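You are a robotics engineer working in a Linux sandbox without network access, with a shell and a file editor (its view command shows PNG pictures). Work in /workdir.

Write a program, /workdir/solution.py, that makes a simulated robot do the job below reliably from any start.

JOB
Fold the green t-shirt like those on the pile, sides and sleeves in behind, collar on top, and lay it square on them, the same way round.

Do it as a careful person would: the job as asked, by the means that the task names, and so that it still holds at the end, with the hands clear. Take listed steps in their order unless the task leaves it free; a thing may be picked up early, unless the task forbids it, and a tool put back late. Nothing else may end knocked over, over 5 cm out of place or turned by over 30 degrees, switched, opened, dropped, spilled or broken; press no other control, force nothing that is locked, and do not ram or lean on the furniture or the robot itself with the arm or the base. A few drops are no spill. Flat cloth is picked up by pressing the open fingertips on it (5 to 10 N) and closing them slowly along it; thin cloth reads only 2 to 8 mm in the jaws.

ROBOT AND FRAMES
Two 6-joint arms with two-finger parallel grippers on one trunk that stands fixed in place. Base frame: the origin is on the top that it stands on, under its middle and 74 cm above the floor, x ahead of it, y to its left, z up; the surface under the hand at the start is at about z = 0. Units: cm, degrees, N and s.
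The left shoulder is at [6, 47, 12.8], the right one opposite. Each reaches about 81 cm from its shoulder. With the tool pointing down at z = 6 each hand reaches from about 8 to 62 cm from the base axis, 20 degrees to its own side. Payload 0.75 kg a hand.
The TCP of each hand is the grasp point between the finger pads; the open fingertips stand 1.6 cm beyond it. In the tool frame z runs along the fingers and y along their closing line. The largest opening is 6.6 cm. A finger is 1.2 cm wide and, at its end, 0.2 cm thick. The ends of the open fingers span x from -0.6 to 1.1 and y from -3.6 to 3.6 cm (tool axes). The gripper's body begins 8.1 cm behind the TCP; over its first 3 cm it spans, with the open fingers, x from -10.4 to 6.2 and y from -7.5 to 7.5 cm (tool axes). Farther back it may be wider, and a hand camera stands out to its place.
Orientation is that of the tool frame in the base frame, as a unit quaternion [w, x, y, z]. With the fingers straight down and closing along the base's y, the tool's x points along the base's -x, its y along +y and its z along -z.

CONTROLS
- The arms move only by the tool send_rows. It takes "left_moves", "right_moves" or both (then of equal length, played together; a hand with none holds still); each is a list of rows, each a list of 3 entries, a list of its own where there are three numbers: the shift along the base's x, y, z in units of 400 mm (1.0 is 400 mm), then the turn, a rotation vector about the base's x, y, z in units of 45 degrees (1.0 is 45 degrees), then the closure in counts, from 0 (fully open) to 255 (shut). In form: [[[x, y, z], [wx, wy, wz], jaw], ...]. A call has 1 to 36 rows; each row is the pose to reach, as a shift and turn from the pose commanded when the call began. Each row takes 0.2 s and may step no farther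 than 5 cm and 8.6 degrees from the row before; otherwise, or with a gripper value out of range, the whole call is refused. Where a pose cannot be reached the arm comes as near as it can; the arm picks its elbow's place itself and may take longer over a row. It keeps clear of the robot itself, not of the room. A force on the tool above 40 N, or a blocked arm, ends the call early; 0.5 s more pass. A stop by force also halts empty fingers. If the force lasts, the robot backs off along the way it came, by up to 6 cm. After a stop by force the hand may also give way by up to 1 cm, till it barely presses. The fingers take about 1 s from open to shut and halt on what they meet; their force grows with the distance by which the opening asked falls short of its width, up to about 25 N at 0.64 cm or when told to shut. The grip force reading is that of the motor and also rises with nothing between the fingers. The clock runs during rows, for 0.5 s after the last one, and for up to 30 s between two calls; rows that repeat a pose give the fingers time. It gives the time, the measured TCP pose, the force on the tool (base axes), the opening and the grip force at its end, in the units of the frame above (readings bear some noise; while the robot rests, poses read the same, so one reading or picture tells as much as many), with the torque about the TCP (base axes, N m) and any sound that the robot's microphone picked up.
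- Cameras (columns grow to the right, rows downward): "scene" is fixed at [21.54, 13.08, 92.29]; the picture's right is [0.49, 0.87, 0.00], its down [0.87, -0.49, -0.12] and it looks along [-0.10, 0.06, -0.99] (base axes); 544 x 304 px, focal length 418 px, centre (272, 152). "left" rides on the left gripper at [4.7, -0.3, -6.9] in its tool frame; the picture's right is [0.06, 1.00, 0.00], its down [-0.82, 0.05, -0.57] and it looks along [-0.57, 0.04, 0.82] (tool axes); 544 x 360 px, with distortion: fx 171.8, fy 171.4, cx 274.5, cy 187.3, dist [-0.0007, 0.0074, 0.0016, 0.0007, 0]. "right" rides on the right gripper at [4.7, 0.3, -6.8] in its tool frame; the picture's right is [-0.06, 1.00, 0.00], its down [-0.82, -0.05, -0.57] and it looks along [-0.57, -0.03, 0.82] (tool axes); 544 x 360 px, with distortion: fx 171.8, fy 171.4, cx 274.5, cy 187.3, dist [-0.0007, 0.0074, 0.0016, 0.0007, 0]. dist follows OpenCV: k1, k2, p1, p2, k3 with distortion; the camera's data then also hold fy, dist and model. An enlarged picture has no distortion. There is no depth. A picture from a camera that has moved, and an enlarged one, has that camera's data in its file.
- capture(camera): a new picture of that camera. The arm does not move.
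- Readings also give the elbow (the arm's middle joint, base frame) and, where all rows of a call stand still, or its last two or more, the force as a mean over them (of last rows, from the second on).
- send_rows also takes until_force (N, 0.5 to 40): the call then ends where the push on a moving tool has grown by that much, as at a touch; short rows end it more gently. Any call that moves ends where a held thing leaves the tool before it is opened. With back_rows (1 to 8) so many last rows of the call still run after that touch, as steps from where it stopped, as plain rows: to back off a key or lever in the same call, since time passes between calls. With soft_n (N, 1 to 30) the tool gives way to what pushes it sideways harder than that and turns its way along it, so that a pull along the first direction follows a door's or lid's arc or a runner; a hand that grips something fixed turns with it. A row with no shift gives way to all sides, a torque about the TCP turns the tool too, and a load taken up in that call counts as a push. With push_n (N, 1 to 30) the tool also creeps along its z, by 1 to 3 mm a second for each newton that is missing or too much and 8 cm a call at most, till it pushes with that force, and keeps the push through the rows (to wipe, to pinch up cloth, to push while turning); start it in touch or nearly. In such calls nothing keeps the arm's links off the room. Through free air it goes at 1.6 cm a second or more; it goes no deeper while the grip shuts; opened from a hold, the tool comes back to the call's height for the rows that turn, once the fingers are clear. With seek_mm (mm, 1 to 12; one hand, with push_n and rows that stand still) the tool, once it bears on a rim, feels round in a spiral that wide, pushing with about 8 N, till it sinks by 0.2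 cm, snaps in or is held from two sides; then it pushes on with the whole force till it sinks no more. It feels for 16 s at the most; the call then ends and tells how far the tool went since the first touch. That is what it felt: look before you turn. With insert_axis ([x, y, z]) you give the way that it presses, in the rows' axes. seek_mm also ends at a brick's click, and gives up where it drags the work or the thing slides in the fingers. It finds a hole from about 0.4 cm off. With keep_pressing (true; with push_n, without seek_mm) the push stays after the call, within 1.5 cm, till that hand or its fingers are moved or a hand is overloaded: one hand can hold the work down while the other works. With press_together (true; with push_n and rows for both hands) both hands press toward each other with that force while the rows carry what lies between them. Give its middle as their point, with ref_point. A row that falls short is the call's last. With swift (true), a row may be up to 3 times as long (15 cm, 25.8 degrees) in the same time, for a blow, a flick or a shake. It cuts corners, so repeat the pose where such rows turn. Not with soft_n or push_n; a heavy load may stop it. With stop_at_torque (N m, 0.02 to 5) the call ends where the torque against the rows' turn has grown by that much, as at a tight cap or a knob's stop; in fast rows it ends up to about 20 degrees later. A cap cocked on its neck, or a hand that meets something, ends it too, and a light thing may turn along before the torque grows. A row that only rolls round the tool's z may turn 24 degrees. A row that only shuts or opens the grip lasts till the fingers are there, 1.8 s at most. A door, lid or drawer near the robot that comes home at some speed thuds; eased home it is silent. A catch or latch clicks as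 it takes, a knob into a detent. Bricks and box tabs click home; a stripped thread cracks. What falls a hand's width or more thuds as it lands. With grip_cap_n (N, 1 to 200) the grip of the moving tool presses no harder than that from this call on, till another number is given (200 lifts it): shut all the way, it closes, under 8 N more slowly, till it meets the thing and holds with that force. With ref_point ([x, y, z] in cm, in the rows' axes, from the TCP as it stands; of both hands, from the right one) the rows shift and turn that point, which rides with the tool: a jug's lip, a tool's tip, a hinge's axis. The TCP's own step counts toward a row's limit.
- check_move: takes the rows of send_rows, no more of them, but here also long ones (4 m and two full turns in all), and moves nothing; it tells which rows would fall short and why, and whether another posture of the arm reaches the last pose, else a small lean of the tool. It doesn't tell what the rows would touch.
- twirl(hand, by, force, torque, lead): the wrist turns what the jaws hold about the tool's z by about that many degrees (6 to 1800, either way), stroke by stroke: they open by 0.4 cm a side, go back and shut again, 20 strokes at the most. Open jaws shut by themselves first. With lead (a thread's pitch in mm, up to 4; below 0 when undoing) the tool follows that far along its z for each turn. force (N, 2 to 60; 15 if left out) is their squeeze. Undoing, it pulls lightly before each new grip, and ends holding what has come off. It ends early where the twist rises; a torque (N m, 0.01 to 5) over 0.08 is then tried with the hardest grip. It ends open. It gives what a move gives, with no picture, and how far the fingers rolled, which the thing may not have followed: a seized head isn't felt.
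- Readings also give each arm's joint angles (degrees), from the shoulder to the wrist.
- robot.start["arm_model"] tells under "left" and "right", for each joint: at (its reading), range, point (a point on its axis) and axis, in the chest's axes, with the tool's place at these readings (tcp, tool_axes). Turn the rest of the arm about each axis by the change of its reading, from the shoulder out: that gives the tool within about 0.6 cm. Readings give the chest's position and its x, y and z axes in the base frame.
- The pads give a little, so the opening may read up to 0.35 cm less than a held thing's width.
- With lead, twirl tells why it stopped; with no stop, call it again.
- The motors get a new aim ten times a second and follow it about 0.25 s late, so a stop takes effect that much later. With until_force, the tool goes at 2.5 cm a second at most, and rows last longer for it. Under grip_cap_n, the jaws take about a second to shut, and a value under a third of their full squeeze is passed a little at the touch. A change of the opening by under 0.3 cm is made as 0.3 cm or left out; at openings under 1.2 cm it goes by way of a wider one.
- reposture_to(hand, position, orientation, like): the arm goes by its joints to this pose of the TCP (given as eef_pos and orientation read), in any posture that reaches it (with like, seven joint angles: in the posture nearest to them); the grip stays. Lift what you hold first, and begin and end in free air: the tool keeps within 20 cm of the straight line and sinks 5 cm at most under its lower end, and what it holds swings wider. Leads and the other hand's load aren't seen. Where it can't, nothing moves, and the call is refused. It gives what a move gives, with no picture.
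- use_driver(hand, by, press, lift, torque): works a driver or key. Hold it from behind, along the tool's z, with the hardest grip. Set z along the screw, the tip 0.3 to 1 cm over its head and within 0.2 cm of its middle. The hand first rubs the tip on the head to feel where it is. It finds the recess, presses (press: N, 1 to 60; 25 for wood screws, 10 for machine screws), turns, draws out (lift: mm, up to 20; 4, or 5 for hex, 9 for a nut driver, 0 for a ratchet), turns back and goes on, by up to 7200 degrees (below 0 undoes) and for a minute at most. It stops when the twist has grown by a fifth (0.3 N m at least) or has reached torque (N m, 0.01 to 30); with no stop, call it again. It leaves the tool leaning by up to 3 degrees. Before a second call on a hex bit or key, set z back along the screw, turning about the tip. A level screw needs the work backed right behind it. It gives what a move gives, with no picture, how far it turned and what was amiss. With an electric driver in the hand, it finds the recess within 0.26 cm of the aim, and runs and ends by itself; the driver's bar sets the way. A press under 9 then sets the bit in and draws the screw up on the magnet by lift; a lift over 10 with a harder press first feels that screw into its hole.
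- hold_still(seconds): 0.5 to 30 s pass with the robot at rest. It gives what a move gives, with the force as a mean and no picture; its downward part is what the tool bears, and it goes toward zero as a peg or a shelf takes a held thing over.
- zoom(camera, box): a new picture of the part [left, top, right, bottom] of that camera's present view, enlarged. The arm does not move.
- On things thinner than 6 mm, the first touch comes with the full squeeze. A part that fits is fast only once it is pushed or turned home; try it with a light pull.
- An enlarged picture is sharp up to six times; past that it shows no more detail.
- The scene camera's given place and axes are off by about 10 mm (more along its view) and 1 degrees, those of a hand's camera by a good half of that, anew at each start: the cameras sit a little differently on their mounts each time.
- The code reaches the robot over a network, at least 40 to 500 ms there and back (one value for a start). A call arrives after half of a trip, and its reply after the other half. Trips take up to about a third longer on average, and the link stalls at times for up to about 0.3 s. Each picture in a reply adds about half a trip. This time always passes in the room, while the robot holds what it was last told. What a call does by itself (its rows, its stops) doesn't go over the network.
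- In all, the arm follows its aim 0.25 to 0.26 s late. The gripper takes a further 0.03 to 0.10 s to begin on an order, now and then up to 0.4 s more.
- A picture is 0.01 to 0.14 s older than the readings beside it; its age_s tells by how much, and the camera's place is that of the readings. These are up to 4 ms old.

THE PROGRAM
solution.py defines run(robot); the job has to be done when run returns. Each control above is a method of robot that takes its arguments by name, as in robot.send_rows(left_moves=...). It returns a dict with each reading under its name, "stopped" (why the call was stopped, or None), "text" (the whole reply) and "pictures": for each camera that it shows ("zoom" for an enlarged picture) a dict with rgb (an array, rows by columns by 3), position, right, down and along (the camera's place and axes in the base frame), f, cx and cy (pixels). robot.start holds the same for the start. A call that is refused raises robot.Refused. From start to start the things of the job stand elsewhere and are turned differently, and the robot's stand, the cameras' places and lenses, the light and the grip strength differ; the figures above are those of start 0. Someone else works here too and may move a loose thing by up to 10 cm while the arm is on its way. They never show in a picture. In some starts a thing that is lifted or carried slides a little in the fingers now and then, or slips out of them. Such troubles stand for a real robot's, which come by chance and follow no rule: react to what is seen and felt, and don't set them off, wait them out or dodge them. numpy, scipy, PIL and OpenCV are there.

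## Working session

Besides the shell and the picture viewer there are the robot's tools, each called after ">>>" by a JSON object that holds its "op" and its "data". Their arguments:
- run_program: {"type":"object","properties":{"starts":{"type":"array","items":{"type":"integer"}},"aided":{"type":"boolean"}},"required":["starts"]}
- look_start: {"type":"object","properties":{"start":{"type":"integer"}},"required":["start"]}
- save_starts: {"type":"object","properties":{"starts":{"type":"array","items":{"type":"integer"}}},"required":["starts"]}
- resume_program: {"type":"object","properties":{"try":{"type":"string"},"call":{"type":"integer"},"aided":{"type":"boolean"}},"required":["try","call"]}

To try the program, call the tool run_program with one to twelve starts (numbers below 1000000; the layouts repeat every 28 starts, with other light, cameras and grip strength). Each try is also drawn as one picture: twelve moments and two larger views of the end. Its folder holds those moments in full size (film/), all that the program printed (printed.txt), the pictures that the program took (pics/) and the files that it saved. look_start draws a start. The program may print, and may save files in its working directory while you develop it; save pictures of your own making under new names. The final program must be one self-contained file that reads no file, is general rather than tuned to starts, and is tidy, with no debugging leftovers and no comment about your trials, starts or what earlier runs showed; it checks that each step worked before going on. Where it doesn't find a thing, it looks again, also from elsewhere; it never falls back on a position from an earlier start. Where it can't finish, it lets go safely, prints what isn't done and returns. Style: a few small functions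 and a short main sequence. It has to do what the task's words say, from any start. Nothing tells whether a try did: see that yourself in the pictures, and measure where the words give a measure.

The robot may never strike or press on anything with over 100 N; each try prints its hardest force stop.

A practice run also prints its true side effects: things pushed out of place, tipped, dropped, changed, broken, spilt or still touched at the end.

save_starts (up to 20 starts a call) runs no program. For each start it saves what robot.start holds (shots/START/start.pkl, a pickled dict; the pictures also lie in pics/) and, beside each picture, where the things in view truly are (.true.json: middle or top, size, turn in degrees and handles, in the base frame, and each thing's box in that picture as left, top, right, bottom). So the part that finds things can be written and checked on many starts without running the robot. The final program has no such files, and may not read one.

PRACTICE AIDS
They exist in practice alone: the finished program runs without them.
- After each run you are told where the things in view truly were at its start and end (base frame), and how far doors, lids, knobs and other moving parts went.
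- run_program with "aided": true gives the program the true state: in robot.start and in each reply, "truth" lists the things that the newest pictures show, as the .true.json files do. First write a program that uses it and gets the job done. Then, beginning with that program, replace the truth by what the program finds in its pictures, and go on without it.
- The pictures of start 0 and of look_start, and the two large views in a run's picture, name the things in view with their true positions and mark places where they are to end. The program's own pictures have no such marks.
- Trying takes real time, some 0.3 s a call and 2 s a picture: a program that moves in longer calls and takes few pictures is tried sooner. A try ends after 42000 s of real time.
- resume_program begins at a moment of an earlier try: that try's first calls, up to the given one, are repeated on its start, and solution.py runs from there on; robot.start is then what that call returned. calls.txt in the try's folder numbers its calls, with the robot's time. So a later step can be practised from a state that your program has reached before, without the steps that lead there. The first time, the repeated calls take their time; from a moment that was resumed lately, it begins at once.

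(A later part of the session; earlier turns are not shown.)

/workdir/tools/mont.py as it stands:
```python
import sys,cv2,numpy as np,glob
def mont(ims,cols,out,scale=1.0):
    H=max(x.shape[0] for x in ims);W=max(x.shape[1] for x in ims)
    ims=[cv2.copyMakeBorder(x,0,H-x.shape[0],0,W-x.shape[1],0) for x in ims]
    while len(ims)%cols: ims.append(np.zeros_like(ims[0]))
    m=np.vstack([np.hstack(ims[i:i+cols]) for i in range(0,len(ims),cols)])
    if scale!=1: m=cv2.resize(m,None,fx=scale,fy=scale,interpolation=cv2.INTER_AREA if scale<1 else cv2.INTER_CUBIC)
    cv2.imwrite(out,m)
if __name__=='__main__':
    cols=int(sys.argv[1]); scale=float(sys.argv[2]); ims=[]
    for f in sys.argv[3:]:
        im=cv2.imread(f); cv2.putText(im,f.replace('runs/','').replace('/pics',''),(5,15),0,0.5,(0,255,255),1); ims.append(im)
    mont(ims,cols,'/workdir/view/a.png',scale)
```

```bash
cd /workdir; ls; cat solution.py; cat dev/lib.py
```

```text
dev
pics
runs
shots
solution.py
start0
tools
view
import sys; sys.path.insert(0,'/workdir/dev')
from lib import *
V={1:dict(W=4.4,touch='push',carry='hang',over=4,shove=1),2:dict(W=4.4,touch='until',carry='hang',over=0,shove=0),
   3:dict(W=6.6,touch='push',carry='hang',over=4,shove=1),4:dict(W=3.4,touch='push',carry='hang',over=2,shove=1),
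   5:dict(W=4.4,touch='until',carry='drag',over=0,shove=1),6:dict(W=4.4,touch='push',carry='drag',over=0,shove=0),
   7:dict(W=6.6,touch='until',carry='hang',over=2,shove=0),9:dict(W=3.4,touch='until',carry='drag',over=0,shove=1),
   14:dict(W=4.4,touch='push',carry='hang',over=7,shove=1),16:dict(W=5.4,touch='push',carry='drag',over=0,shove=1),
   19:dict(W=5.4,touch='until',carry='hang',over=7,shove=1),22:dict(W=4.4,touch='until',carry='hang',over=4,shove=0)}
SG={'left':1,'right':-1}; PARK={'left':([30,52,24],-50),'right':([36,-40,24],50)}
def P(xy,z): return np.array([xy[0],xy[1],z],float)
def own(b,k): return np.array(b.truth()['own_corners'][k])*[1,1,0]
def neck(b): return np.array(b.truth()['neck'])*[1,1,0]
def jaw(W): return int(255*(1-W/6.6))
def pinch(b,G,W,name,v,thick=0,via=()):
    """G: hand -> (point, yaw, least lean)"""
    w=W/2; j=jaw(W); S={}
    for h,(c,yaw0,lean0) in G.items():
        c=P(c,0); tb=bearing(c-SHOULDER[h]); found=None
        for dy in (0,10,20,30,40,50,60):
            yaw=yaw0+dy*np.sign(wrap(tb-yaw0,180)); t=yaw if abs(wrap(tb-yaw))<90 else yaw+180
            for lean in range(lean0,39,3):
                q=ori(yaw,lean,t); Js=[joints(h,c+[0,0,z],q) for z in(1,6)]
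                if all(J and J['d']<58.3 and J['sh']<62 for J in Js): found=q; break
            if found is not None: break
        b.say('edge',name,h,np.round(c,1),'yaw',round(yaw),'lean',lean); b.yaw[h]=yaw
        d=-q.apply([[x,y,1.6] for x in(-.6,1.1) for y in(-w,w)])[:,2].min()
        low=q.apply([0.25,0,1.6]) if lean<5 else q.apply([1.1 if q.apply([1,0,0])[2]<0 else -.6,0,1.6])
        S[h]=(c-low*[1,1,0],q,d)
    b.go(*via,{h:(xy+[0,0,d+7],q,j) for h,(xy,q,d) in S.items()},{h:(xy+[0,0,d+2.4+thick],q,j) for h,(xy,q,d) in S.items()})
    for h in S: b.snap(h,name+'_hover')
    for attempt in range(2):
        if v['touch']=='push':
            b.go({h:(xy+[0,0,d]-q.apply([0,0,.9+thick]),q,j) for h,(xy,q,d) in S.items()})
            b.play({h:[(b.p[h],b.q[h],j)]*7+[(b.p[h],b.q[h],255)] for h in S},push_n=5+2*attempt)
        else:
            for h,(xy,q,d) in S.items():
                b.go({h:(xy+[0,0,d+1.4+thick],q,j)},{h:(xy+[0,0,d-1.3],q,j),'step':0.5},until_force=6)
                if b.p[h][2]>d+.9+thick: b.go({h:(xy+[0,0,d-1.3],q,j),'step':0.5},until_force=6)
            b.go({h:(b.p[h]-[0,0,.2],None,j) for h in S},{h:(None,None,255) for h in S})
        b.say('GRASP',name,{h:(b.last[h+'_gripper_width'],round(b.p[h][2]-S[h][2],2)) for h in S})
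        S={h:s for h,s in S.items() if b.last[h+'_gripper_width']<0.1}
        if not S: break
        b.go({h:(b.p[h]+[0,0,2.5],None,255) for h in S},{h:(None,None,j) for h in S})
def letgo(b,away,shove=1,W=3.0):
    b.go({h:(None,None,jaw(W)) for h in away})
    b.go({h:(b.p[h]+3.0*shove*d+[0,0,.6],None,None) for h,d in away.items()},{h:(b.p[h]+3.5*shove*d-b.q[h].apply([0,0,5])+[0,0,3],None,None) for h,d in away.items()})
def park(b,*hs): b.fly({h:PARK[h] for h in hs or HANDS})
def look(b,name,c,r=28):
    p=b.r.start['pictures']['scene']; u,v=project(p,np.array([[c[0]+x*.8,c[1]+y,0] for x in(-r,r) for y in(-r,r)]))
    b.snap('scene',name,[max(0,u.min()),max(0,v.min()),min(544,u.max()),min(304,v.max())])
def two(x,z,y0,D,e=0,yaw=90,**k): return dict(left=([x,y0+D/2,z],-yaw,e),right=([x,y0-D/2,z],yaw,e),**k)
def run(robot):
    b=Bot(robot); sid=start_id(robot); v=V[sid]; b.say('start',sid,v); W=v['W']; w=W/2
    g=b.truth(); tip=own(b,3); a=unit((tip-g['centre'])*[1,1,0]); yaw=wrap(bearing(a)-180); p=tip-2.5*a
    pinch(b,{'left':(p,yaw,0)},6.6,'heap',v)
    b.fly({'left':([p[0]+4,p[1],18],yaw-10)},{'left':([24,10,40],-40)},{'left':([33,-2,62],-60),'right':([36,-34,22],45)},{'left':([33,-2,62],-60),'n':3},
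          {'left':([35,-2,50],-70)},{'left':([37,26,42],-80)},{'left':([38,47,22],-90)},{'left':([38,58,5],-90)})
    b.snap('scene','line')
    tip=own(b,1); rope=bearing(b.p['left']-tip); hd=rope+52
    pinch(b,{'right':(tip+6.8*heading(hd)+1.7*heading(hd-90),hd-90,0)},W,'hem',v)
    D=48; c=17
    b.fly(two(40,18,26,D-2),two(51,36,c,D,35),two(51,36,c,D,35,n=2),two(42,27,c,D,10),two(32,16,c,D),dict(left=([24.5,c+D/2,4],-90),right=([22.5,c-D/2,6],90)))
    b.go({'left':(None,None,0)})
    b.fly({'left':([26,44,14],-90)},{'left':([30,54,20],-90)})
    look(b,'diag',[36,16],30)
    n=neck(b); bb=bearing(own(b,2)-n)+14; p=n+10.4*heading(bb)+2.1*heading(bb-90); b.say('neck to sleeve',np.linalg.norm(own(b,2)-n))
    pinch(b,{'left':(p,bb-90,0)},W,'shoulder',v)
    pile=b.truth('yellow'); pc=P(pile['centre'],0); pa=pile['yaw']+90; pu=heading(pa); pl=np.cross(UP,pu); top=4.1
    edge=max((pc+s*12.2*pu+10.75*pl)[1] for s in(-1,1))
    D=38.0; c=min(max(edge+1.7,-10),-4)+D/2; Lf=21.0-w
    b.fly(two(40,24,c+1,D-2),two(47,45,c,D,20),two(47,45,c,D,20,n=3)); b.snap('scene','sidehang')
    b.fly(two(47,35,c,D,20),two(27,30.5,c,D),two(21,Lf+2.2,c,D,step=3))
    look(b,'flap',[30,c])
    tA,hA=own(b,3),own(b,0); xA=float(np.clip(tA[0]-18.0,17,25)); b.say('FLAP',round(tA[0]-18,1),round(hA[0]-6.8,1))
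    b.fly(two(xA,Lf+1.8,c,D,step=3),two(xA+Lf*.5,Lf*.6+2,c,D,step=3),two(xA+Lf*.85,Lf*.25+2.4,c,D,step=3),two(xA+Lf-.2,3.0,c,D,step=2))
    look(b,'stripheld',[32,c]); xB=(b.p['left'][0]+b.p['right'][0])/2+w
    letgo(b,{h:heading(0) for h in HANDS},v['shove']); park(b); look(b,'strip',[32,c])
    n=neck(b); y=n[1]+1.3-24.0; b.say('STRIP',xA,xB,n)
    pinch(b,{'left':([xA+1.9,y],-30,33),'right':([xB-2.1,y],20,0)},W,'cross',v,thick=.8)
    D=np.linalg.norm((b.p['left']-b.p['right'])[:2]); m=(b.p['left']+b.p['right'])/2*[1,1,0]; Ln=24.0-w
    yR=b.yaw['right']
    def pair(m,z,ang,**k):
        f=(90-ang)/90; l=heading(ang+90); pL=P(m+l*D/2,z); pR=P(m-l*D/2,z); yL=-30-f*90
        b.yaw.update(left=yL,right=yR-f*80)
        return dict(left=(pL,ori(yL,36+6*min(f,1),yL-np.interp(pL[0],[-8,6,22],[22,5,-20])*min(f,1)),None),right=(pR,ori(yR-f*80),None),**k)
    def over(s,z,**k): return pair(pc+s*pu,z,pa,**k)
    if v['carry']=='hang':
        H=Ln+1.6+top; s0=12.2+v['over']; mid=(m+pc+s0*pu)/2
        b.go(pair(m,12,90),pair(m,H+4,90,step=4),pair(m,H+4,90,n=2)); b.snap('scene','hanging'); b.snap('left','hanging'); b.snap('right','hanging')
        b.go(pair(mid,H+4,(90+pa)/2,step=3),over(s0,H+4,step=3),over(s0,H+4,n=4),over(s0,H-1.5,step=3),over(12.2-Ln*.55,top+Ln*.62+1.6,step=3),over(12.2-Ln*.88,top+Ln*.27+2,step=3),over(12.2-Ln,top+3.2,step=2))
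    else:
        s0=min(26,(46-pc[0])); e=pc+s0*pu
        b.go(pair(m+[0,8,0],13,90),pair(m+[0,17,0],20,90),pair(m+[0,17,0],20,90,n=2),pair(m+[1,6,0],14,90,step=3),pair(m+[4,-6,0],11,90,step=3)); b.snap('scene','hanging')
        b.go(pair(e+[2,9,0],12,70),pair(e,13,(40+pa)),over(s0-10,13),over(0,12),over(12.2-Ln+3,9.5,step=3),over(12.2-Ln,top+3.2,step=2))
    look(b,'placed',pc,22)
    letgo(b,{h:-pu for h in HANDS},v['shove']*.8)
    b.go({h:(b.p[h]+[10,0,8],None,None) for h in HANDS}); b.fly({'left':([30,14,28],-80),'right':([36,-38,26],20)}); b.fly({'left':([32,36,28],-60),'right':([42,-50,24],20)})
    look(b,'end',pc,20)
import numpy as np, cv2, time, pickle, os
from scipy.spatial.transform import Rotation as R, Slerp
HANDS=('left','right')
SHOULDER={'left':np.array([6,47,12.8]),'right':np.array([6,-47,12.8])}
DOWN=R.from_matrix(np.diag([-1.,1,-1]))
UP=np.array([0,0,1.])
def quat(q): return R.from_quat([q[1],q[2],q[3],q[0]])
def unit(v): v=np.asarray(v,float); return v/np.linalg.norm(v)
def heading(a): return np.array([np.cos(np.radians(a)),np.sin(np.radians(a)),0.])
def bearing(v): return np.degrees(np.arctan2(v[1],v[0]))
def wrap(a,p=360): return (a+p/2)%p-p/2
def ori(yaw=0,lean=0,towards=0):
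    """fingers down, turned by yaw, then leaning so that they point 'lean' degrees towards the bearing"""
    return R.from_rotvec(np.cross(heading(towards),UP)*np.radians(lean))*R.from_euler('z',yaw,degrees=True)*DOWN
def joints(h,p,q):
    M=q.as_matrix(); z=M[:,2]
    w=np.asarray(p)-19.97*z-SHOULDER[h]; d=np.linalg.norm(w); rho=np.hypot(w[0],w[1])
    if d>60.5 or d<8: return None
    a,b=30.59,30.0
    elev=np.arctan2(w[2],rho)+np.arccos((a*a+d*d-b*b)/(2*a*d))
    out=np.array([w[0]/rho,w[1]/rho,0]); E=a*(np.cos(elev)*out+np.sin(elev)*UP); f=(w-E)/b
    side=np.cross(UP,out); ax=np.cross(f,z); n=np.linalg.norm(ax); ax=ax/n if n>1e-6 else side
    roll=np.degrees(np.arctan2(np.cross(side,ax)@f,side@ax))
    pitch=np.degrees(np.arccos(np.clip(f@z,-1,1)))
    twist=np.degrees(np.arctan2(np.cross(ax,M[:,1])@z,ax@M[:,1]))
    return dict(waist=bearing(w),sh=90-np.degrees(elev)-11.3,elbow=np.degrees(np.arccos(np.clip(E@f/a,-1,1)))+11.3,roll=roll,pitch=pitch,twist=twist,d=d,E=E+SHOULDER[h])
def reachable(h,p,q):
    j=joints(h,p,q)
    return j is not None and j['d']<59.3 and j['sh']<67 and j['pitch']<122 and abs(j['twist'])<170 and j['elbow']<172
def easy(h,p,yaw,lean0=0):
    return ease(h,p,ori(yaw,lean0,bearing(np.asarray(p)-SHOULDER[h])))
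LEANS=np.radians(np.arange(0,121,1.5))[:,None]
def ease(h,p,q):
    arm=np.asarray(p)-SHOULDER[h]; k=unit([arm[1],-arm[0],0]); z=q.apply([0,0,1.])
    f=z*np.cos(LEANS)+np.cross(k,z)*np.sin(LEANS)+k*(k@z)*(1-np.cos(LEANS))
    w=arm-19.97*f; d=np.linalg.norm(w,axis=1); rho=np.hypot(w[:,0],w[:,1])+1e-6
    el=np.arctan2(w[:,2],rho)+np.arccos(np.clip((30.59**2+d*d-900)/(2*30.59*d),-1,1))
    E=30.59*np.c_[np.cos(el)*w[:,0]/rho,np.cos(el)*w[:,1]/rho,np.sin(el)]
    ok=(d<59.3)&(((w-E)*f).sum(1)/30>np.cos(np.radians(122)))&(el>np.radians(11.7))
    i=np.argmax(ok) if ok.any() else np.argmin(d)
    return R.from_rotvec(k*LEANS[i,0])*q
def project(p,P):
    d=np.asarray(P,float)-np.asarray(p['position'])
    z=d@np.asarray(p['along']); zz=np.where(z>0.1,z,0.1); x=d@np.asarray(p['right'])/zz; y=d@np.asarray(p['down'])/zz
    if p.get('dist') is not None:
        k1,k2,p1,p2,k3=p['dist']; r2=x*x+y*y; s=1+k1*r2+k2*r2*r2+k3*r2**3
        x,y=x*s+2*p1*x*y+p2*(r2+2*x*x), y*s+p1*(r2+2*y*y)+2*p2*x*y
    return np.where(z>0.1,p['cx']+p['f']*x,-1e4), p['cy']+p.get('fy',p['f'])*y
class Bot:
    def __init__(s,robot):
        s.r=robot; s.last=robot.start; s.t0=time.time(); s.n=0; s.log=[]
        s.p={h:np.array(robot.start[h+'_eef_pos'],float) for h in HANDS}
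        s.q={h:quat(robot.start[h+'_orientation']) for h in HANDS}
        s.j={h:0 for h in HANDS}; s.yaw={h:0. for h in HANDS}
    def say(s,*a):
        with open('log.txt','a') as f: print(*a,file=f)
    def truth(s,name='green'):
        for o in [s.last]+s.log[::-1]+[s.r.start]:
            for t in o.get('truth') or []:
                if name in t['name']: return t
    def note(s,what,o,t):
        s.n+=1; s.last=o; s.log.append({k:v for k,v in o.items() if k!='pictures'})
        msg=f"#{s.n} {what} t={o.get('time')} real={time.time()-t:.0f}/{time.time()-s.t0:.0f}"
        for h in HANDS:
            if h+'_eef_pos' in o and h in what:
                e=(quat(o[h+'_orientation'])*s.q[h].inv()).as_rotvec(degrees=True)
                msg+=f" | {h[0]} cmd={np.round(s.p[h],1).tolist()} err={np.round(o[h+'_eef_pos']-s.p[h],2).tolist()} rot={np.round(e,1).tolist()} F={o[h+'_wrist_force']} w={o[h+'_gripper_width']}"
        for l in o['text'].split('\n'):
            if any(k in l for k in('reach','stopped','sound','heard','left the','slip','short')): msg+='\n    !! '+l
        g=[t for t in o.get('truth') or [] if 'green' in t['name']]
        if g: g=g[0]; msg+=f"\n      own={g.get('own_corners')} neck={g.get('neck')} open={g.get('lies_open')} top={g.get('top_z')}"
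        s.say(msg)
    def play(s,tracks,**kw):
        """tracks: hand -> list of (p,q,jaw)"""
        N=max(map(len,tracks.values()))
        tracks={h:list(t)+[t[-1]]*(N-len(t)) for h,t in tracks.items()}
        for i in range(0,N,36):
            a={h+'_moves':[[((np.asarray(p)-s.p[h])/40).tolist(),((q*s.q[h].inv()).as_rotvec(degrees=True)/45).tolist(),int(round(j))] for p,q,j in t[i:i+36]] for h,t in tracks.items()}
            t0=time.time(); o=s.r.send_rows(**a,**kw)
            for h,t in tracks.items():
                p,q,j=t[i:i+36][-1]; s.p[h]=np.array(p,float); s.q[h]=q; s.j[h]=j
            s.note('+'.join(tracks)+f" rows={len(t[i:i+36])} {kw or ''}",o,t0)
            if 'push_n' in kw: s.say('      TEXT',[l for l in o['text'].split('\n') if not l.startswith(('left_','right_','chest','time'))][:4])
            if o['stopped'] or i+36>=N:
                for h in tracks: s.p[h]=np.array(o[h+'_eef_pos'],float); s.q[h]=quat(o[h+'_orientation'])
            if o['stopped']: break
        return o
    def rows(s,legs,step=4.9,turn=8.4):
        """legs: list of dict(hand->(p,q,j)) with optional 'step','n'; hands move in step"""
        hs=[h for h in HANDS if any(h in l for l in legs)]
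        cur={h:(s.p[h],s.q[h],s.j[h]) for h in hs}; tr={h:[] for h in hs}
        for l in legs:
            tg={}
            for h in hs:
                p,q,j=l.get(h,cur[h]); p=cur[h][0] if p is None else np.array(p,float)
                tg[h]=(p,cur[h][1] if q is None else q,cur[h][2] if j is None else j)
            n=max([l.get('n',1)]+[int(np.ceil(max(np.linalg.norm(tg[h][0]-cur[h][0])/l.get('step',step),np.degrees((tg[h][1]*cur[h][1].inv()).magnitude())/l.get('turn',turn)))) for h in hs])
            for h in hs:
                (p0,q0,j0),(p1,q1,j1)=cur[h],tg[h]; w=(q1*q0.inv()).as_rotvec()
                tr[h]+=[(p0+(p1-p0)*k/n,R.from_rotvec(w*k/n)*q0,j0+(j1-j0)*k/n) for k in range(1,n+1)]
            cur=tg
        out={h:[] for h in hs}; prev={h:(s.p[h],s.q[h],s.j[h]) for h in hs}
        for i in range(len(tr[hs[0]])):
            nx={h:(tr[h][i][0],ease(h,*tr[h][i][:2]),tr[h][i][2]) for h in hs}
            W={h:(nx[h][1]*prev[h][1].inv()).as_rotvec() for h in hs}
            n=max(1,int(np.ceil(max(np.degrees(np.linalg.norm(w)) for w in W.values())/8.55)))
            for h in hs: out[h]+=[(prev[h][0]+(nx[h][0]-prev[h][0])*k/n,R.from_rotvec(W[h]*k/n)*prev[h][1],nx[h][2]) for k in range(1,n+1)]
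            prev=nx
        return out
    def go(s,*legs,**kw):
        tr=s.rows(legs)
        for h,t in tr.items():
            bad=[]
            if bad: s.say('   predicted unreachable',h,bad)
        return s.play(tr,**kw)
    def fly(s,*legs,**kw):
        """legs: hand -> (p,yaw[,lean0]); the lean is found for each piece"""
        cur={h:(s.p[h],s.yaw[h],0) for h in HANDS}; out=[]
        for l in legs:
            hs=[h for h in HANDS if h in l]; tg={h:(np.array(l[h][0],float),l[h][1],l[h][2] if len(l[h])>2 else 0) for h in hs}
            n=max(1,int(round(max(np.linalg.norm(tg[h][0]-cur[h][0]) for h in hs)/14)))
            for k in range(1,n+1):
                d={x:l[x] for x in l if x not in HANDS}
                for h in hs:
                    p,y,e=[a+(b-a)*k/n for a,b in zip(cur[h],tg[h])]
                    d[h]=(p,easy(h,p,y,e),None)
                out.append(d)
            cur.update(tg)
        for h in HANDS: s.yaw[h]=cur[h][1]
        return s.go(*out,**kw)
    def snap(s,cam,name,box=None):
        p=s.cap(cam) if box is None else s.zoom(cam,box)
        pickle.dump(dict(pic=p,truth=s.last.get('truth'),reading=[l for l in s.log if 'time' in l][-1] if any('time' in l for l in s.log) else None,n=s.n),open(f'{s.n:03d}_{name}_{cam}.pkl','wb'))
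        return p
    def cap(s,cam):
        t=time.time(); o=s.r.capture(camera=cam); s.note('cap '+cam[0],o,t); return o['pictures'][cam]
    def zoom(s,cam,box):
        t=time.time(); o=s.r.zoom(camera=cam,box=[int(x) for x in box]); s.note('zoom '+cam[0],o,t); return o['pictures']['zoom']
def start_id(robot):
    for i in range(30):
        s=pickle.load(open(f'/workdir/shots/{i}/start.pkl','rb'))
        if np.allclose(s['pictures']['scene']['position'],robot.start['pictures']['scene']['position'],atol=0.05): return i

def grasp_ori(h,p,yaw):
    """closing line level; leaning about it only as far as reach asks"""
    t=yaw if abs(wrap(bearing(np.asarray(p)-SHOULDER[h])-yaw))<90 else yaw+180
    for lean in range(0,50):
        q=ori(yaw,lean,t)
        if reachable(h,[p[0],p[1],1],q) and reachable(h,[p[0],p[1],9],q): return q,lean
    return None,None
def tip_drop(q):
    c=np.array([[x,y,1.6] for x in(-0.6,1.1) for y in(-3.4,3.4)])
    return -q.apply(c)[:,2].min()
```

```bash
cd /workdir; cat dev/mock.py dev/mock9.py; cat tools/views.py tools/grasps.py; nproc; free -g
```

```text
"""Kinematic stand-in for the robot: checks row limits and reach only."""
import sys,pickle,json,os,copy; sys.path.insert(0,'/workdir/dev'); sys.path.insert(0,'/workdir')
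from lib import *
class Mock:
    class Refused(Exception): pass
    def __init__(s,i,truths=None):
        s.start=pickle.load(open(f'/workdir/shots/{i}/start.pkl','rb'))
        s.start['truth']=json.load(open(f'/workdir/shots/{i}/pics/000_scene.true.json'))['things']
        s.st=dict(s.start); s.p={h:np.array(s.start[h+'_eef_pos']) for h in HANDS}; s.q={h:quat(s.start[h+'_orientation']) for h in HANDS}; s.t=0; s.truths=truths; s.k=0
    def reply(s,**k):
        o=dict(s.st); o['text']=''; o['time']=round(s.t,1)
        for h in HANDS:
            o[h+'_eef_pos']=s.p[h].tolist(); x,y,z,w=s.q[h].as_quat(); o[h+'_orientation']=[w,x,y,z]
        o['truth']=s.st['truth']; o.update(k); return o
    def send_rows(s,left_moves=None,right_moves=None,swift=False,until_force=None,**k):
        for h,m in(('left',left_moves),('right',right_moves)):
            if m is None: continue
            assert 1<=len(m)<=36; p0,q0=s.p[h],s.q[h]
            for d,w,j in m:
                p=p0+np.array(d)*40; q=R.from_rotvec(np.array(w)*45,degrees=True)*q0; f=3 if swift else 1
                assert np.linalg.norm(p-s.p[h])<=5*f and np.degrees((q*s.q[h].inv()).magnitude())<=8.6*f and 0<=j<=255
                s.p[h],s.q[h]=p,q; J=joints(h,p,q)
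                if J is None or J['pitch']>126 or J['sh']>70 or abs(J['twist'])>175: print('UNREACH',h,np.round(p),J)
        s.t+=0.2*len(left_moves or right_moves)+0.7
        return s.reply()
    def capture(s,camera):
        s.t+=.4
        if camera=='scene' and s.truths and s.k<len(s.truths):
            t=copy.deepcopy(s.st['truth']); t[0].update(s.truths[s.k]); s.st['truth']=t; s.k+=1
        return s.reply(pictures=s.start['pictures'])
    def zoom(s,camera,box): s.t+=.4; return s.reply(pictures={'zoom':s.start['pictures'][camera]})
from mock import *
import solution
os.makedirs('/tmp/m',exist_ok=True); os.chdir('/tmp/m')
class M(Mock):
    def zoom(s,camera,box): s.capture('scene'); return super().zoom(camera,box)
    def send_rows(s,**k):
        o=super().send_rows(**k)
        if 'until_force' in k or 'push_n' in k:
            for h in HANDS:
                if h+'_moves' in k: s.p[h][2]=2
        return s.reply()
for sid,v in solution.V.items():
    if os.path.exists('log.txt'): os.remove('log.txt')
    T=[dict(own_corners=[[36,20,2],[33,4,0],[38,20,0],[38,60,5]]),dict(own_corners=[[40,11,0],[25,-11,0],[47,4,0],[24,43,4]],neck=[39,32,0]),{},dict(own_corners=[[28,-10,0],[25,-11,0],[47,4,0],[39,23,4]],neck=[32,31,0])]
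    m=M(sid,T); print('=====',sid,v); solution.run(m); print('time',round(m.t))
    os.system("grep -E 'edge' log.txt | cut -c5-90 | tr '\\n' ';'; echo")
import sys,pickle,glob,cv2,numpy as np
sys.path.insert(0,'/workdir/tools')
from rect import rect
from mont import mont
# usage: views.py run name cols scale [x0 x1 y0 y1]
run,name,cols,s=sys.argv[1],sys.argv[2],int(sys.argv[3]),float(sys.argv[4])
ext=[float(x) for x in sys.argv[5:9]] or [0,62,-25,55]
ims=[]
for d in sorted(glob.glob(f'runs/{run}_start*'),key=lambda d:int(d.split('start')[1])):
    for nm in name.split(','):
      for f in sorted(glob.glob(f'{d}/*_{nm}_*.pkl')):
        D=pickle.load(open(f,'rb')); im=rect(D['pic'],0.5,ext[:2],ext[2:],s)
        im=cv2.convertScaleAbs(im,alpha=1.3)
        g=[t for t in D['truth'] or [] if 'green' in t['name']]
        if g and 'own_corners' in g[0]:
            for k,c in enumerate(g[0]['own_corners']+[g[0]['neck']]):
                cv2.circle(im,(int((ext[3]-c[1])*s),int((ext[1]-c[0])*s)),3,[(0,0,255),(0,128,255),(255,0,0),(255,0,255),(255,255,255)][k],-1)
        cv2.putText(im,d.split('start')[1]+' '+nm,(25,30),0,0.6,(0,0,255),2); ims.append(im)
mont(ims,cols,'view/a.png')
import sys,glob,re
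for d in sorted(glob.glob(f'runs/{sys.argv[1]}_start*'),key=lambda d:int(d.split('start')[1])):
    L=open(d+'/log.txt').read().split('\n'); out=[]; name=None; touch=[]
    for l in L:
        if l.startswith(('edge','pick')): name=l.split()[1] if l.startswith('edge') else 'pick'; touch=[] if name!=None and not touch else touch; armed=True; n=0
        m=re.findall(r'\| (l|r) cmd=\[(.*?)\] err=\[(.*?)\] rot=\[(.*?)\] F=\[(.*?)\] w=([\d.]+)',l)
        if name and m:
            if all(float(x[5])<2.5 for x in m):
                out.append(name+' '+' '.join(f"{x[0]}:w{x[5]} z{float(x[1].split(',')[2])+float(x[2].split(',')[2]):.1f} F{x[4].split(',')[2].strip()}" for x in m)); name=None
    print(d.split('start')[1],L[0][-30:],'\n   ',' | '.join(out))
2
               total        used        free      shared  buff/cache   available
Mem:               3           0           3           0           0           3
Swap:              0           0           0
```

```bash
cd /workdir; sed -i 's/yR-f\*80/yR-f*45/g; s/14:dict(W=4.4,touch=.push.,carry=.hang.,over=7/14:dict(W=4.4,touch="push",carry="hang",over=2/' solution.py; grep -n "14:dict\|f\*45" solution.py; cd dev; python mock9.py 2>&1 | cut -c1-260
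```

```text
7:   14:dict(W=4.4,touch="push",carry="hang",over=2,shove=1),16:dict(W=5.4,touch='push',carry='drag',over=0,shove=1),
84:        b.yaw.update(left=yL,right=yR-f*45)
85:        return dict(left=(pL,ori(yL,36+6*min(f,1),yL-np.interp(pL[0],[-8,6,22],[22,5,-20])*min(f,1)),None),right=(pR,ori(yR-f*45),None),**k)
 heap left [ 0.6 16.5  0. ] yaw 13 lean 0; hem right [29.2  9.9  0. ] yaw 47 lean 15; shoulder left [42.4 21.9  0. ] yaw -150 lean 0; cross left [22.9  8.3  0. ] yaw -30 lean 33; cross right [39.7  8.3  0. ] yaw 20 lean 30;
 heap left [ 3.1 17.5  0. ] yaw 1 lean 0; hem right [29.2  9.9  0. ] yaw 47 lean 15; shoulder left [42.4 21.9  0. ] yaw -150 lean 0; cross left [22.9  8.3  0. ] yaw -30 lean 33; cross right [39.7  8.3  0. ] yaw 20 lean 30;
 heap left [ 8.2 16.9  0. ] yaw 10 lean 0; hem right [29.2  9.9  0. ] yaw 47 lean 15; shoulder left [42.4 21.9  0. ] yaw -150 lean 0; cross left [22.9  8.3  0. ] yaw -30 lean 33; cross right [39.7  8.3  0. ] yaw 20 lean 30;
 heap left [ 5.3 15.2  0. ] yaw 8 lean 0; hem right [29.2  9.9  0. ] yaw 47 lean 15; shoulder left [42.4 21.9  0. ] yaw -150 lean 0; cross left [22.9  8.3  0. ] yaw -30 lean 33; cross right [39.7  8.3  0. ] yaw 20 lean 30;
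 heap left [10.2 19.9  0. ] yaw -2 lean 0; hem right [29.2  9.9  0. ] yaw 47 lean 15; shoulder left [42.4 21.9  0. ] yaw -150 lean 0; cross left [22.9  8.3  0. ] yaw -30 lean 33; cross right [39.7  8.3  0. ] yaw 20 lean 30;
 heap left [ 9.5 20.3  0. ] yaw -21 lean 0; hem right [29.2  9.9  0. ] yaw 47 lean 15; shoulder left [42.4 21.9  0. ] yaw -150 lean 0; cross left [22.9  8.3  0. ] yaw -30 lean 33; cross right [39.7  8.3  0. ] yaw 20 lean 30;
 heap left [ 9.9 16.4  0. ] yaw -23 lean 0; hem right [29.2  9.9  0. ] yaw 47 lean 15; shoulder left [42.4 21.9  0. ] yaw -150 lean 0; cross left [22.9  8.3  0. ] yaw -30 lean 33; cross right [39.7  8.3  0. ] yaw 20 lean 30;
 heap left [ 4.3 16.4  0. ] yaw -24 lean 0; hem right [29.2  9.9  0. ] yaw 47 lean 15; shoulder left [42.4 21.9  0. ] yaw -150 lean 0; cross left [22.9  8.3  0. ] yaw -30 lean 33; cross right [39.7  8.3  0. ] yaw 20 lean 30;
 heap left [11.8 18.5  0. ] yaw -21 lean 0; hem right [29.2  9.9  0. ] yaw 47 lean 15; shoulder left [42.4 21.9  0. ] yaw -150 lean 0; cross left [22.9  8.3  0. ] yaw -30 lean 33; cross right [39.7  8.3  0. ] yaw 20 lean 30;
 heap left [ 1.1 12.9  0. ] yaw 18 lean 0; hem right [29.2  9.9  0. ] yaw 47 lean 15; shoulder left [42.4 21.9  0. ] yaw -150 lean 0; cross left [22.9  8.3  0. ] yaw -30 lean 33; cross right [39.7  8.3  0. ] yaw 20 lean 30;
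 heap left [ 0.6 15.4  0. ] yaw -7 lean 0; hem right [29.2  9.9  0. ] yaw 47 lean 15; shoulder left [42.4 21.9  0. ] yaw -150 lean 0; cross left [22.9  8.3  0. ] yaw -30 lean 33; cross right [39.7  8.3  0. ] yaw 20 lean 30;
 heap left [ 5. 16.  0.] yaw -4 lean 0; hem right [29.2  9.9  0. ] yaw 47 lean 15; shoulder left [42.4 21.9  0. ] yaw -150 lean 0; cross left [22.9  8.3  0. ] yaw -30 lean 33; cross right [39.7  8.3  0. ] yaw 20 lean 30;
===== 1 {'W': 4.4, 'touch': 'push', 'carry': 'hang', 'over': 4, 'shove': 1}
time 86
===== 2 {'W': 4.4, 'touch': 'until', 'carry': 'hang', 'over': 0, 'shove': 0}
time 88
===== 3 {'W': 6.6, 'touch': 'push', 'carry': 'hang', 'over': 4, 'shove': 1}
time 87
===== 4 {'W': 3.4, 'touch': 'push', 'carry': 'hang', 'over': 2, 'shove': 1}
time 88
===== 5 {'W': 4.4, 'touch': 'until', 'carry': 'drag', 'over': 0, 'shove': 1}
time 88
===== 6 {'W': 4.4, 'touch': 'push', 'carry': 'drag', 'over': 0, 'shove': 0}
time 88
===== 7 {'W': 6.6, 'touch': 'until', 'carry': 'hang', 'over': 2, 'shove': 0}
time 92
===== 9 {'W': 3.4, 'touch': 'until', 'carry': 'drag', 'over': 0, 'shove': 1}
time 91
===== 14 {'W': 4.4, 'touch': 'push', 'carry': 'hang', 'over': 2, 'shove': 1}
time 90
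===== 16 {'W': 5.4, 'touch': 'push', 'carry': 'drag', 'over': 0, 'shove': 1}
time 87
===== 19 {'W': 5.4, 'touch': 'until', 'carry': 'hang', 'over': 7, 'shove': 1}
time 90
===== 22 {'W': 4.4, 'touch': 'until', 'carry': 'hang', 'over': 4, 'shove': 0}
time 89
```

>>> {"op": "run_program", "data": {"starts": [1,2,3,4,5,6,7,9,14,16,19,22], "aided": true}}

```text
start 1: the program ran to its end; ended at 105 s after 50 calls; force stops 1, the hardest at 45 N; side effects: child tee is still touched; picture: runs/009_start1/film.png
truly, at the start (base frame, cm): green t-shirt middle [12.4, 19.2, 2.6], its own corners (two of the hem, then the upper outer ends) [[15.8, 14.4, 0.6], [10.7, 15.9, 0.2], [15.4, 20.9, 0.1], [-1.8, 15.9, 0.7]], the middle of its top edge [7.7, 22.3, 0.2], 20% lying open; folded yellow t-shirt middle [6.1, -25.1, 3.1], turned -77.0 degrees; folded red t-shirt middle [7.4, -25.0, 1.0], turned -80.0 degrees
truly, at the end (base frame, cm): green t-shirt middle [13.0, -30.0, 5.7], its own corners (two of the hem, then the upper outer ends) [[17.9, -35.8, 0.2], [16.3, -38.5, 1.7], [18.1, -25.4, 5.5], [23.0, -21.1, 0.6]], the middle of its top edge [22.4, -35.1, 0.2], 24% lying open

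start 2: the program ran to its end; ended at 101 s after 48 calls; force stops 0; side effects: child tee is still touched; picture: runs/009_start2/film.png
truly, at the start (base frame, cm): green t-shirt middle [15.2, 17.7, 2.6], its own corners (two of the hem, then the upper outer ends) [[17.6, 12.2, 0.6], [12.8, 14.8, 0.2], [18.5, 18.7, 0.1], [0.6, 17.4, 0.7]], the middle of its top edge [11.3, 21.6, 0.2], 20% lying open; folded yellow t-shirt middle [13.8, -23.0, 3.1], turned -80.0 degrees; folded red t-shirt middle [15.1, -22.9, 1.0], turned -83.0 degrees
truly, at the end (base frame, cm): green t-shirt middle [15.1, -24.0, 5.5], its own corners (two of the hem, then the upper outer ends) [[20.4, -11.8, 4.3], [25.7, -29.9, 4.2], [18.1, -36.0, 2.0], [22.1, -15.3, 5.7]], the middle of its top edge [27.6, -22.0, 3.6], 34% lying open; folded yellow t-shirt middle [13.8, -23.0, 3.1], turned -80.0 degrees; folded red t-shirt middle [15.1, -22.9, 1.0], turned -83.0 degrees

start 3: the program ran to its end; ended at 111 s after 51 calls; force stops 0; side effects: none; picture: runs/009_start3/film.png
truly, at the start (base frame, cm): green t-shirt middle [20.1, 19.0, 2.6], its own corners (two of the hem, then the upper outer ends) [[23.3, 13.9, 0.6], [18.2, 15.8, 0.2], [23.3, 20.5, 0.1], [5.7, 16.5, 0.7]], the middle of its top edge [15.7, 22.3, 0.2], 20% lying open; folded yellow t-shirt middle [13.9, -25.1, 3.1], turned -90.0 degrees; folded red t-shirt middle [14.8, -26.0, 1.0], turned -93.0 degrees
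truly, at the end (base frame, cm): green t-shirt middle [18.2, -18.0, 5.2], its own corners (two of the hem, then the upper outer ends) [[22.9, -17.4, 5.4], [22.2, -14.5, 3.9], [27.0, -16.2, 1.2], [26.1, -18.6, 2.6]], the middle of its top edge [29.7, -17.5, 0.7], 24% lying open; folded yellow t-shirt middle [13.9, -25.1, 3.1], turned -90.0 degrees; folded red t-shirt middle [14.8, -25.9, 1.0], turned -93.0 degrees

start 4: the program ran to its end; ended at 104 s after 51 calls; force stops 0; side effects: child tee is still touched; picture: runs/009_start4/film.png
truly, at the start (base frame, cm): green t-shirt middle [17.2, 16.9, 2.6], its own corners (two of the hem, then the upper outer ends) [[20.2, 11.7, 0.6], [15.2, 13.7, 0.2], [20.4, 18.3, 0.1], [2.8, 14.9, 0.7]], the middle of its top edge [12.9, 20.4, 0.2], 20% lying open; folded yellow t-shirt middle [14.2, -25.5, 3.1], turned -104.0 degrees
truly, at the end (base frame, cm): green t-shirt middle [18.2, -33.7, 5.2], its own corners (two of the hem, then the upper outer ends) [[25.3, -37.4, 0.2], [16.9, -41.2, 0.1], [24.7, -35.5, 4.7], [30.3, -20.8, 0.9]], the middle of its top edge [22.9, -41.0, 0.2], 25% lying open; folded yellow t-shirt middle [14.1, -25.3, 3.1], turned -104.0 degrees; folded red t-shirt middle [14.9, -26.7, 1.0], turned -106.0 degrees

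start 5: the program ran to its end; ended at 100 s after 56 calls; force stops 0; side effects: none; picture: runs/009_start5/film.png
truly, at the start (base frame, cm): green t-shirt middle [22.3, 19.6, 2.6], its own corners (two of the hem, then the upper outer ends) [[24.4, 14.0, 0.6], [19.8, 16.9, 0.2], [25.7, 20.5, 0.1], [7.7, 20.0, 0.7]], the middle of its top edge [18.6, 23.8, 0.2], 20% lying open; folded yellow t-shirt middle [17.0, -21.8, 3.1], turned -61.0 degrees; folded red t-shirt middle [18.3, -21.9, 1.0], turned -63.0 degrees
truly, at the end (base frame, cm): green t-shirt middle [31.5, 33.9, 2.4], its own corners (two of the hem, then the upper outer ends) [[40.6, 29.8, 0.2], [46.6, 34.2, 1.0], [21.8, 41.5, 0.9], [24.5, 24.9, 0.1]], the middle of its top edge [30.6, 39.2, 5.4], 21% lying open

start 6: the program ran to its end; ended at 98 s after 48 calls; force stops 1, the hardest at 48 N; side effects: none; picture: runs/009_start6/film.png
truly, at the start (base frame, cm): green t-shirt middle [20.8, 15.9, 2.6], its own corners (two of the hem, then the upper outer ends) [[20.9, 10.0, 0.6], [17.5, 14.2, 0.2], [24.3, 15.6, 0.1], [7.2, 21.2, 0.7]], the middle of its top edge [18.7, 21.1, 0.2], 21% lying open; folded yellow t-shirt middle [16.4, -23.8, 3.1], turned -106.0 degrees; folded red t-shirt middle [17.2, -25.0, 1.0], turned -108.0 degrees
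truly, at the end (base frame, cm): green t-shirt middle [22.2, 28.6, 3.2], its own corners (two of the hem, then the upper outer ends) [[20.1, 20.1, 0.2], [16.3, 21.4, 0.3], [22.7, 32.8, 0.1], [23.1, 26.0, 0.1]], the middle of its top edge [29.2, 36.0, 0.2], 21% lying open

start 7: the program ran to its end; ended at 94 s after 49 calls; force stops 0; side effects: child tee is still touched; picture: runs/009_start7/film.png
truly, at the start (base frame, cm): green t-shirt middle [21.0, 11.6, 2.6], its own corners (two of the hem, then the upper outer ends) [[20.9, 5.6, 0.6], [17.7, 9.9, 0.2], [24.5, 11.2, 0.1], [7.6, 17.4, 0.7]], the middle of its top edge [19.1, 16.8, 0.2], 20% lying open; folded yellow t-shirt middle [14.2, -24.4, 3.1], turned -115.0 degrees; folded red t-shirt middle [14.7, -25.0, 1.0], turned -118.0 degrees
truly, at the end (base frame, cm): green t-shirt middle [13.8, -24.0, 6.0], its own corners (two of the hem, then the upper outer ends) [[22.9, -24.8, 4.4], [14.3, -30.2, 4.3], [10.9, -37.0, 4.6], [20.9, -28.4, 4.2]], the middle of its top edge [25.8, -29.0, 3.5], 30% lying open; folded yellow t-shirt middle [14.2, -24.4, 3.1], turned -115.0 degrees; folded red t-shirt middle [14.7, -25.0, 1.0], turned -118.0 degrees

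start 9: the program ran to its end; ended at 108 s after 50 calls; force stops 1, the hardest at 46 N; side effects: none; picture: runs/009_start9/film.png
truly, at the start (base frame, cm): green t-shirt middle [15.3, 11.5, 2.6], its own corners (two of the hem, then the upper outer ends) [[15.1, 5.5, 0.6], [12.0, 9.9, 0.2], [18.8, 11.0, 0.1], [2.0, 17.4, 0.7]], the middle of its top edge [13.5, 16.7, 0.2], 21% lying open; folded yellow t-shirt middle [11.1, -21.7, 3.1], turned -109.0 degrees
truly, at the end (base frame, cm): green t-shirt middle [21.8, 26.9, 2.3], its own corners (two of the hem, then the upper outer ends) [[17.2, 23.9, 0.1], [11.4, 24.3, 0.2], [23.0, 34.5, 0.6], [26.4, 24.5, 0.1]], the middle of its top edge [27.7, 37.4, 0.2], 27% lying open

start 14: the program ran to its end; ended at 106 s after 55 calls; force stops 0; side effects: none; picture: runs/009_start14/film.png
truly, at the start (base frame, cm): green t-shirt middle [23.1, 14.1, 2.6], its own corners (two of the hem, then the upper outer ends) [[23.2, 8.2, 0.6], [19.8, 12.4, 0.2], [26.6, 13.8, 0.1], [9.5, 19.4, 0.7]], the middle of its top edge [21.0, 19.3, 0.2], 20% lying open; folded yellow t-shirt middle [21.9, -15.9, 3.1], turned -119.0 degrees; folded red t-shirt middle [22.4, -16.6, 1.0], turned -122.0 degrees
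truly, at the end (base frame, cm): green t-shirt middle [28.4, 34.5, 2.6], its own corners (two of the hem, then the upper outer ends) [[34.6, 42.1, 0.4], [40.4, 33.3, 0.2], [25.4, 41.0, 0.7], [24.1, 23.0, 0.2]], the middle of its top edge [28.1, 42.4, 4.1], 18% lying open; folded yellow t-shirt middle [21.9, -15.9, 3.1], turned -119.0 degrees; folded red t-shirt middle [22.4, -16.6, 1.0], turned -122.0 degrees

start 16: the program ran to its end; ended at 109 s after 44 calls; force stops 1, the hardest at 46 N; side effects: none; picture: runs/009_start16/film.png
truly, at the start (base frame, cm): green t-shirt middle [12.6, 16.6, 2.6], its own corners (two of the hem, then the upper outer ends) [[16.5, 12.0, 0.6], [11.2, 13.1, 0.2], [15.5, 18.5, 0.1], [-1.3, 12.1, 0.7]], the middle of its top edge [7.8, 19.3, 0.2], 20% lying open; folded yellow t-shirt middle [13.0, -20.8, 3.1], turned -100.0 degrees; folded red t-shirt middle [13.9, -22.4, 1.0], turned -102.0 degrees
truly, at the end (base frame, cm): green t-shirt middle [21.9, 27.5, 3.0], its own corners (two of the hem, then the upper outer ends) [[17.5, 21.9, 0.1], [18.7, 17.9, 1.0], [25.3, 30.8, 0.1], [19.3, 31.4, 0.3]], the middle of its top edge [20.8, 38.0, 0.2], 24% lying open

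start 19: the program ran to its end; ended at 116 s after 61 calls; force stops 0; side effects: none; picture: runs/009_start19/film.png
truly, at the start (base frame, cm): green t-shirt middle [12.6, 13.9, 2.6], its own corners (two of the hem, then the upper outer ends) [[14.1, 8.1, 0.6], [9.8, 11.3, 0.2], [16.0, 14.4, 0.1], [-1.9, 15.7, 0.7]], the middle of its top edge [9.3, 18.4, 0.2], 20% lying open; folded yellow t-shirt middle [13.0, -20.8, 3.1], turned -99.0 degrees; folded red t-shirt middle [13.8, -22.4, 1.0], turned -102.0 degrees
truly, at the end (base frame, cm): green t-shirt middle [33.7, 28.8, 2.3], its own corners (two of the hem, then the upper outer ends) [[46.4, 27.6, 0.2], [40.3, 30.6, 2.4], [32.4, 32.3, 2.7], [37.4, 34.1, 0.1]], the middle of its top edge [30.0, 36.1, 0.7], 23% lying open

start 22: the program ran to its end; ended at 123 s after 51 calls; force stops 0; side effects: none; picture: runs/009_start22/film.png
truly, at the start (base frame, cm): green t-shirt middle [17.1, 15.3, 2.6], its own corners (two of the hem, then the upper outer ends) [[19.0, 9.6, 0.6], [14.5, 12.6, 0.2], [20.5, 16.1, 0.1], [2.5, 16.2, 0.7]], the middle of its top edge [13.6, 19.6, 0.2], 21% lying open; folded yellow t-shirt middle [4.8, -24.3, 3.1], turned -90.0 degrees; folded red t-shirt middle [5.8, -25.1, 1.0], turned -92.0 degrees
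truly, at the end (base frame, cm): green t-shirt middle [8.0, -17.2, 5.5], its own corners (two of the hem, then the upper outer ends) [[16.2, -17.6, 4.9], [19.8, -25.0, 0.3], [13.3, -10.4, 0.7], [14.0, -16.6, 5.7]], the middle of its top edge [16.8, -11.4, 3.0], 24% lying open
```

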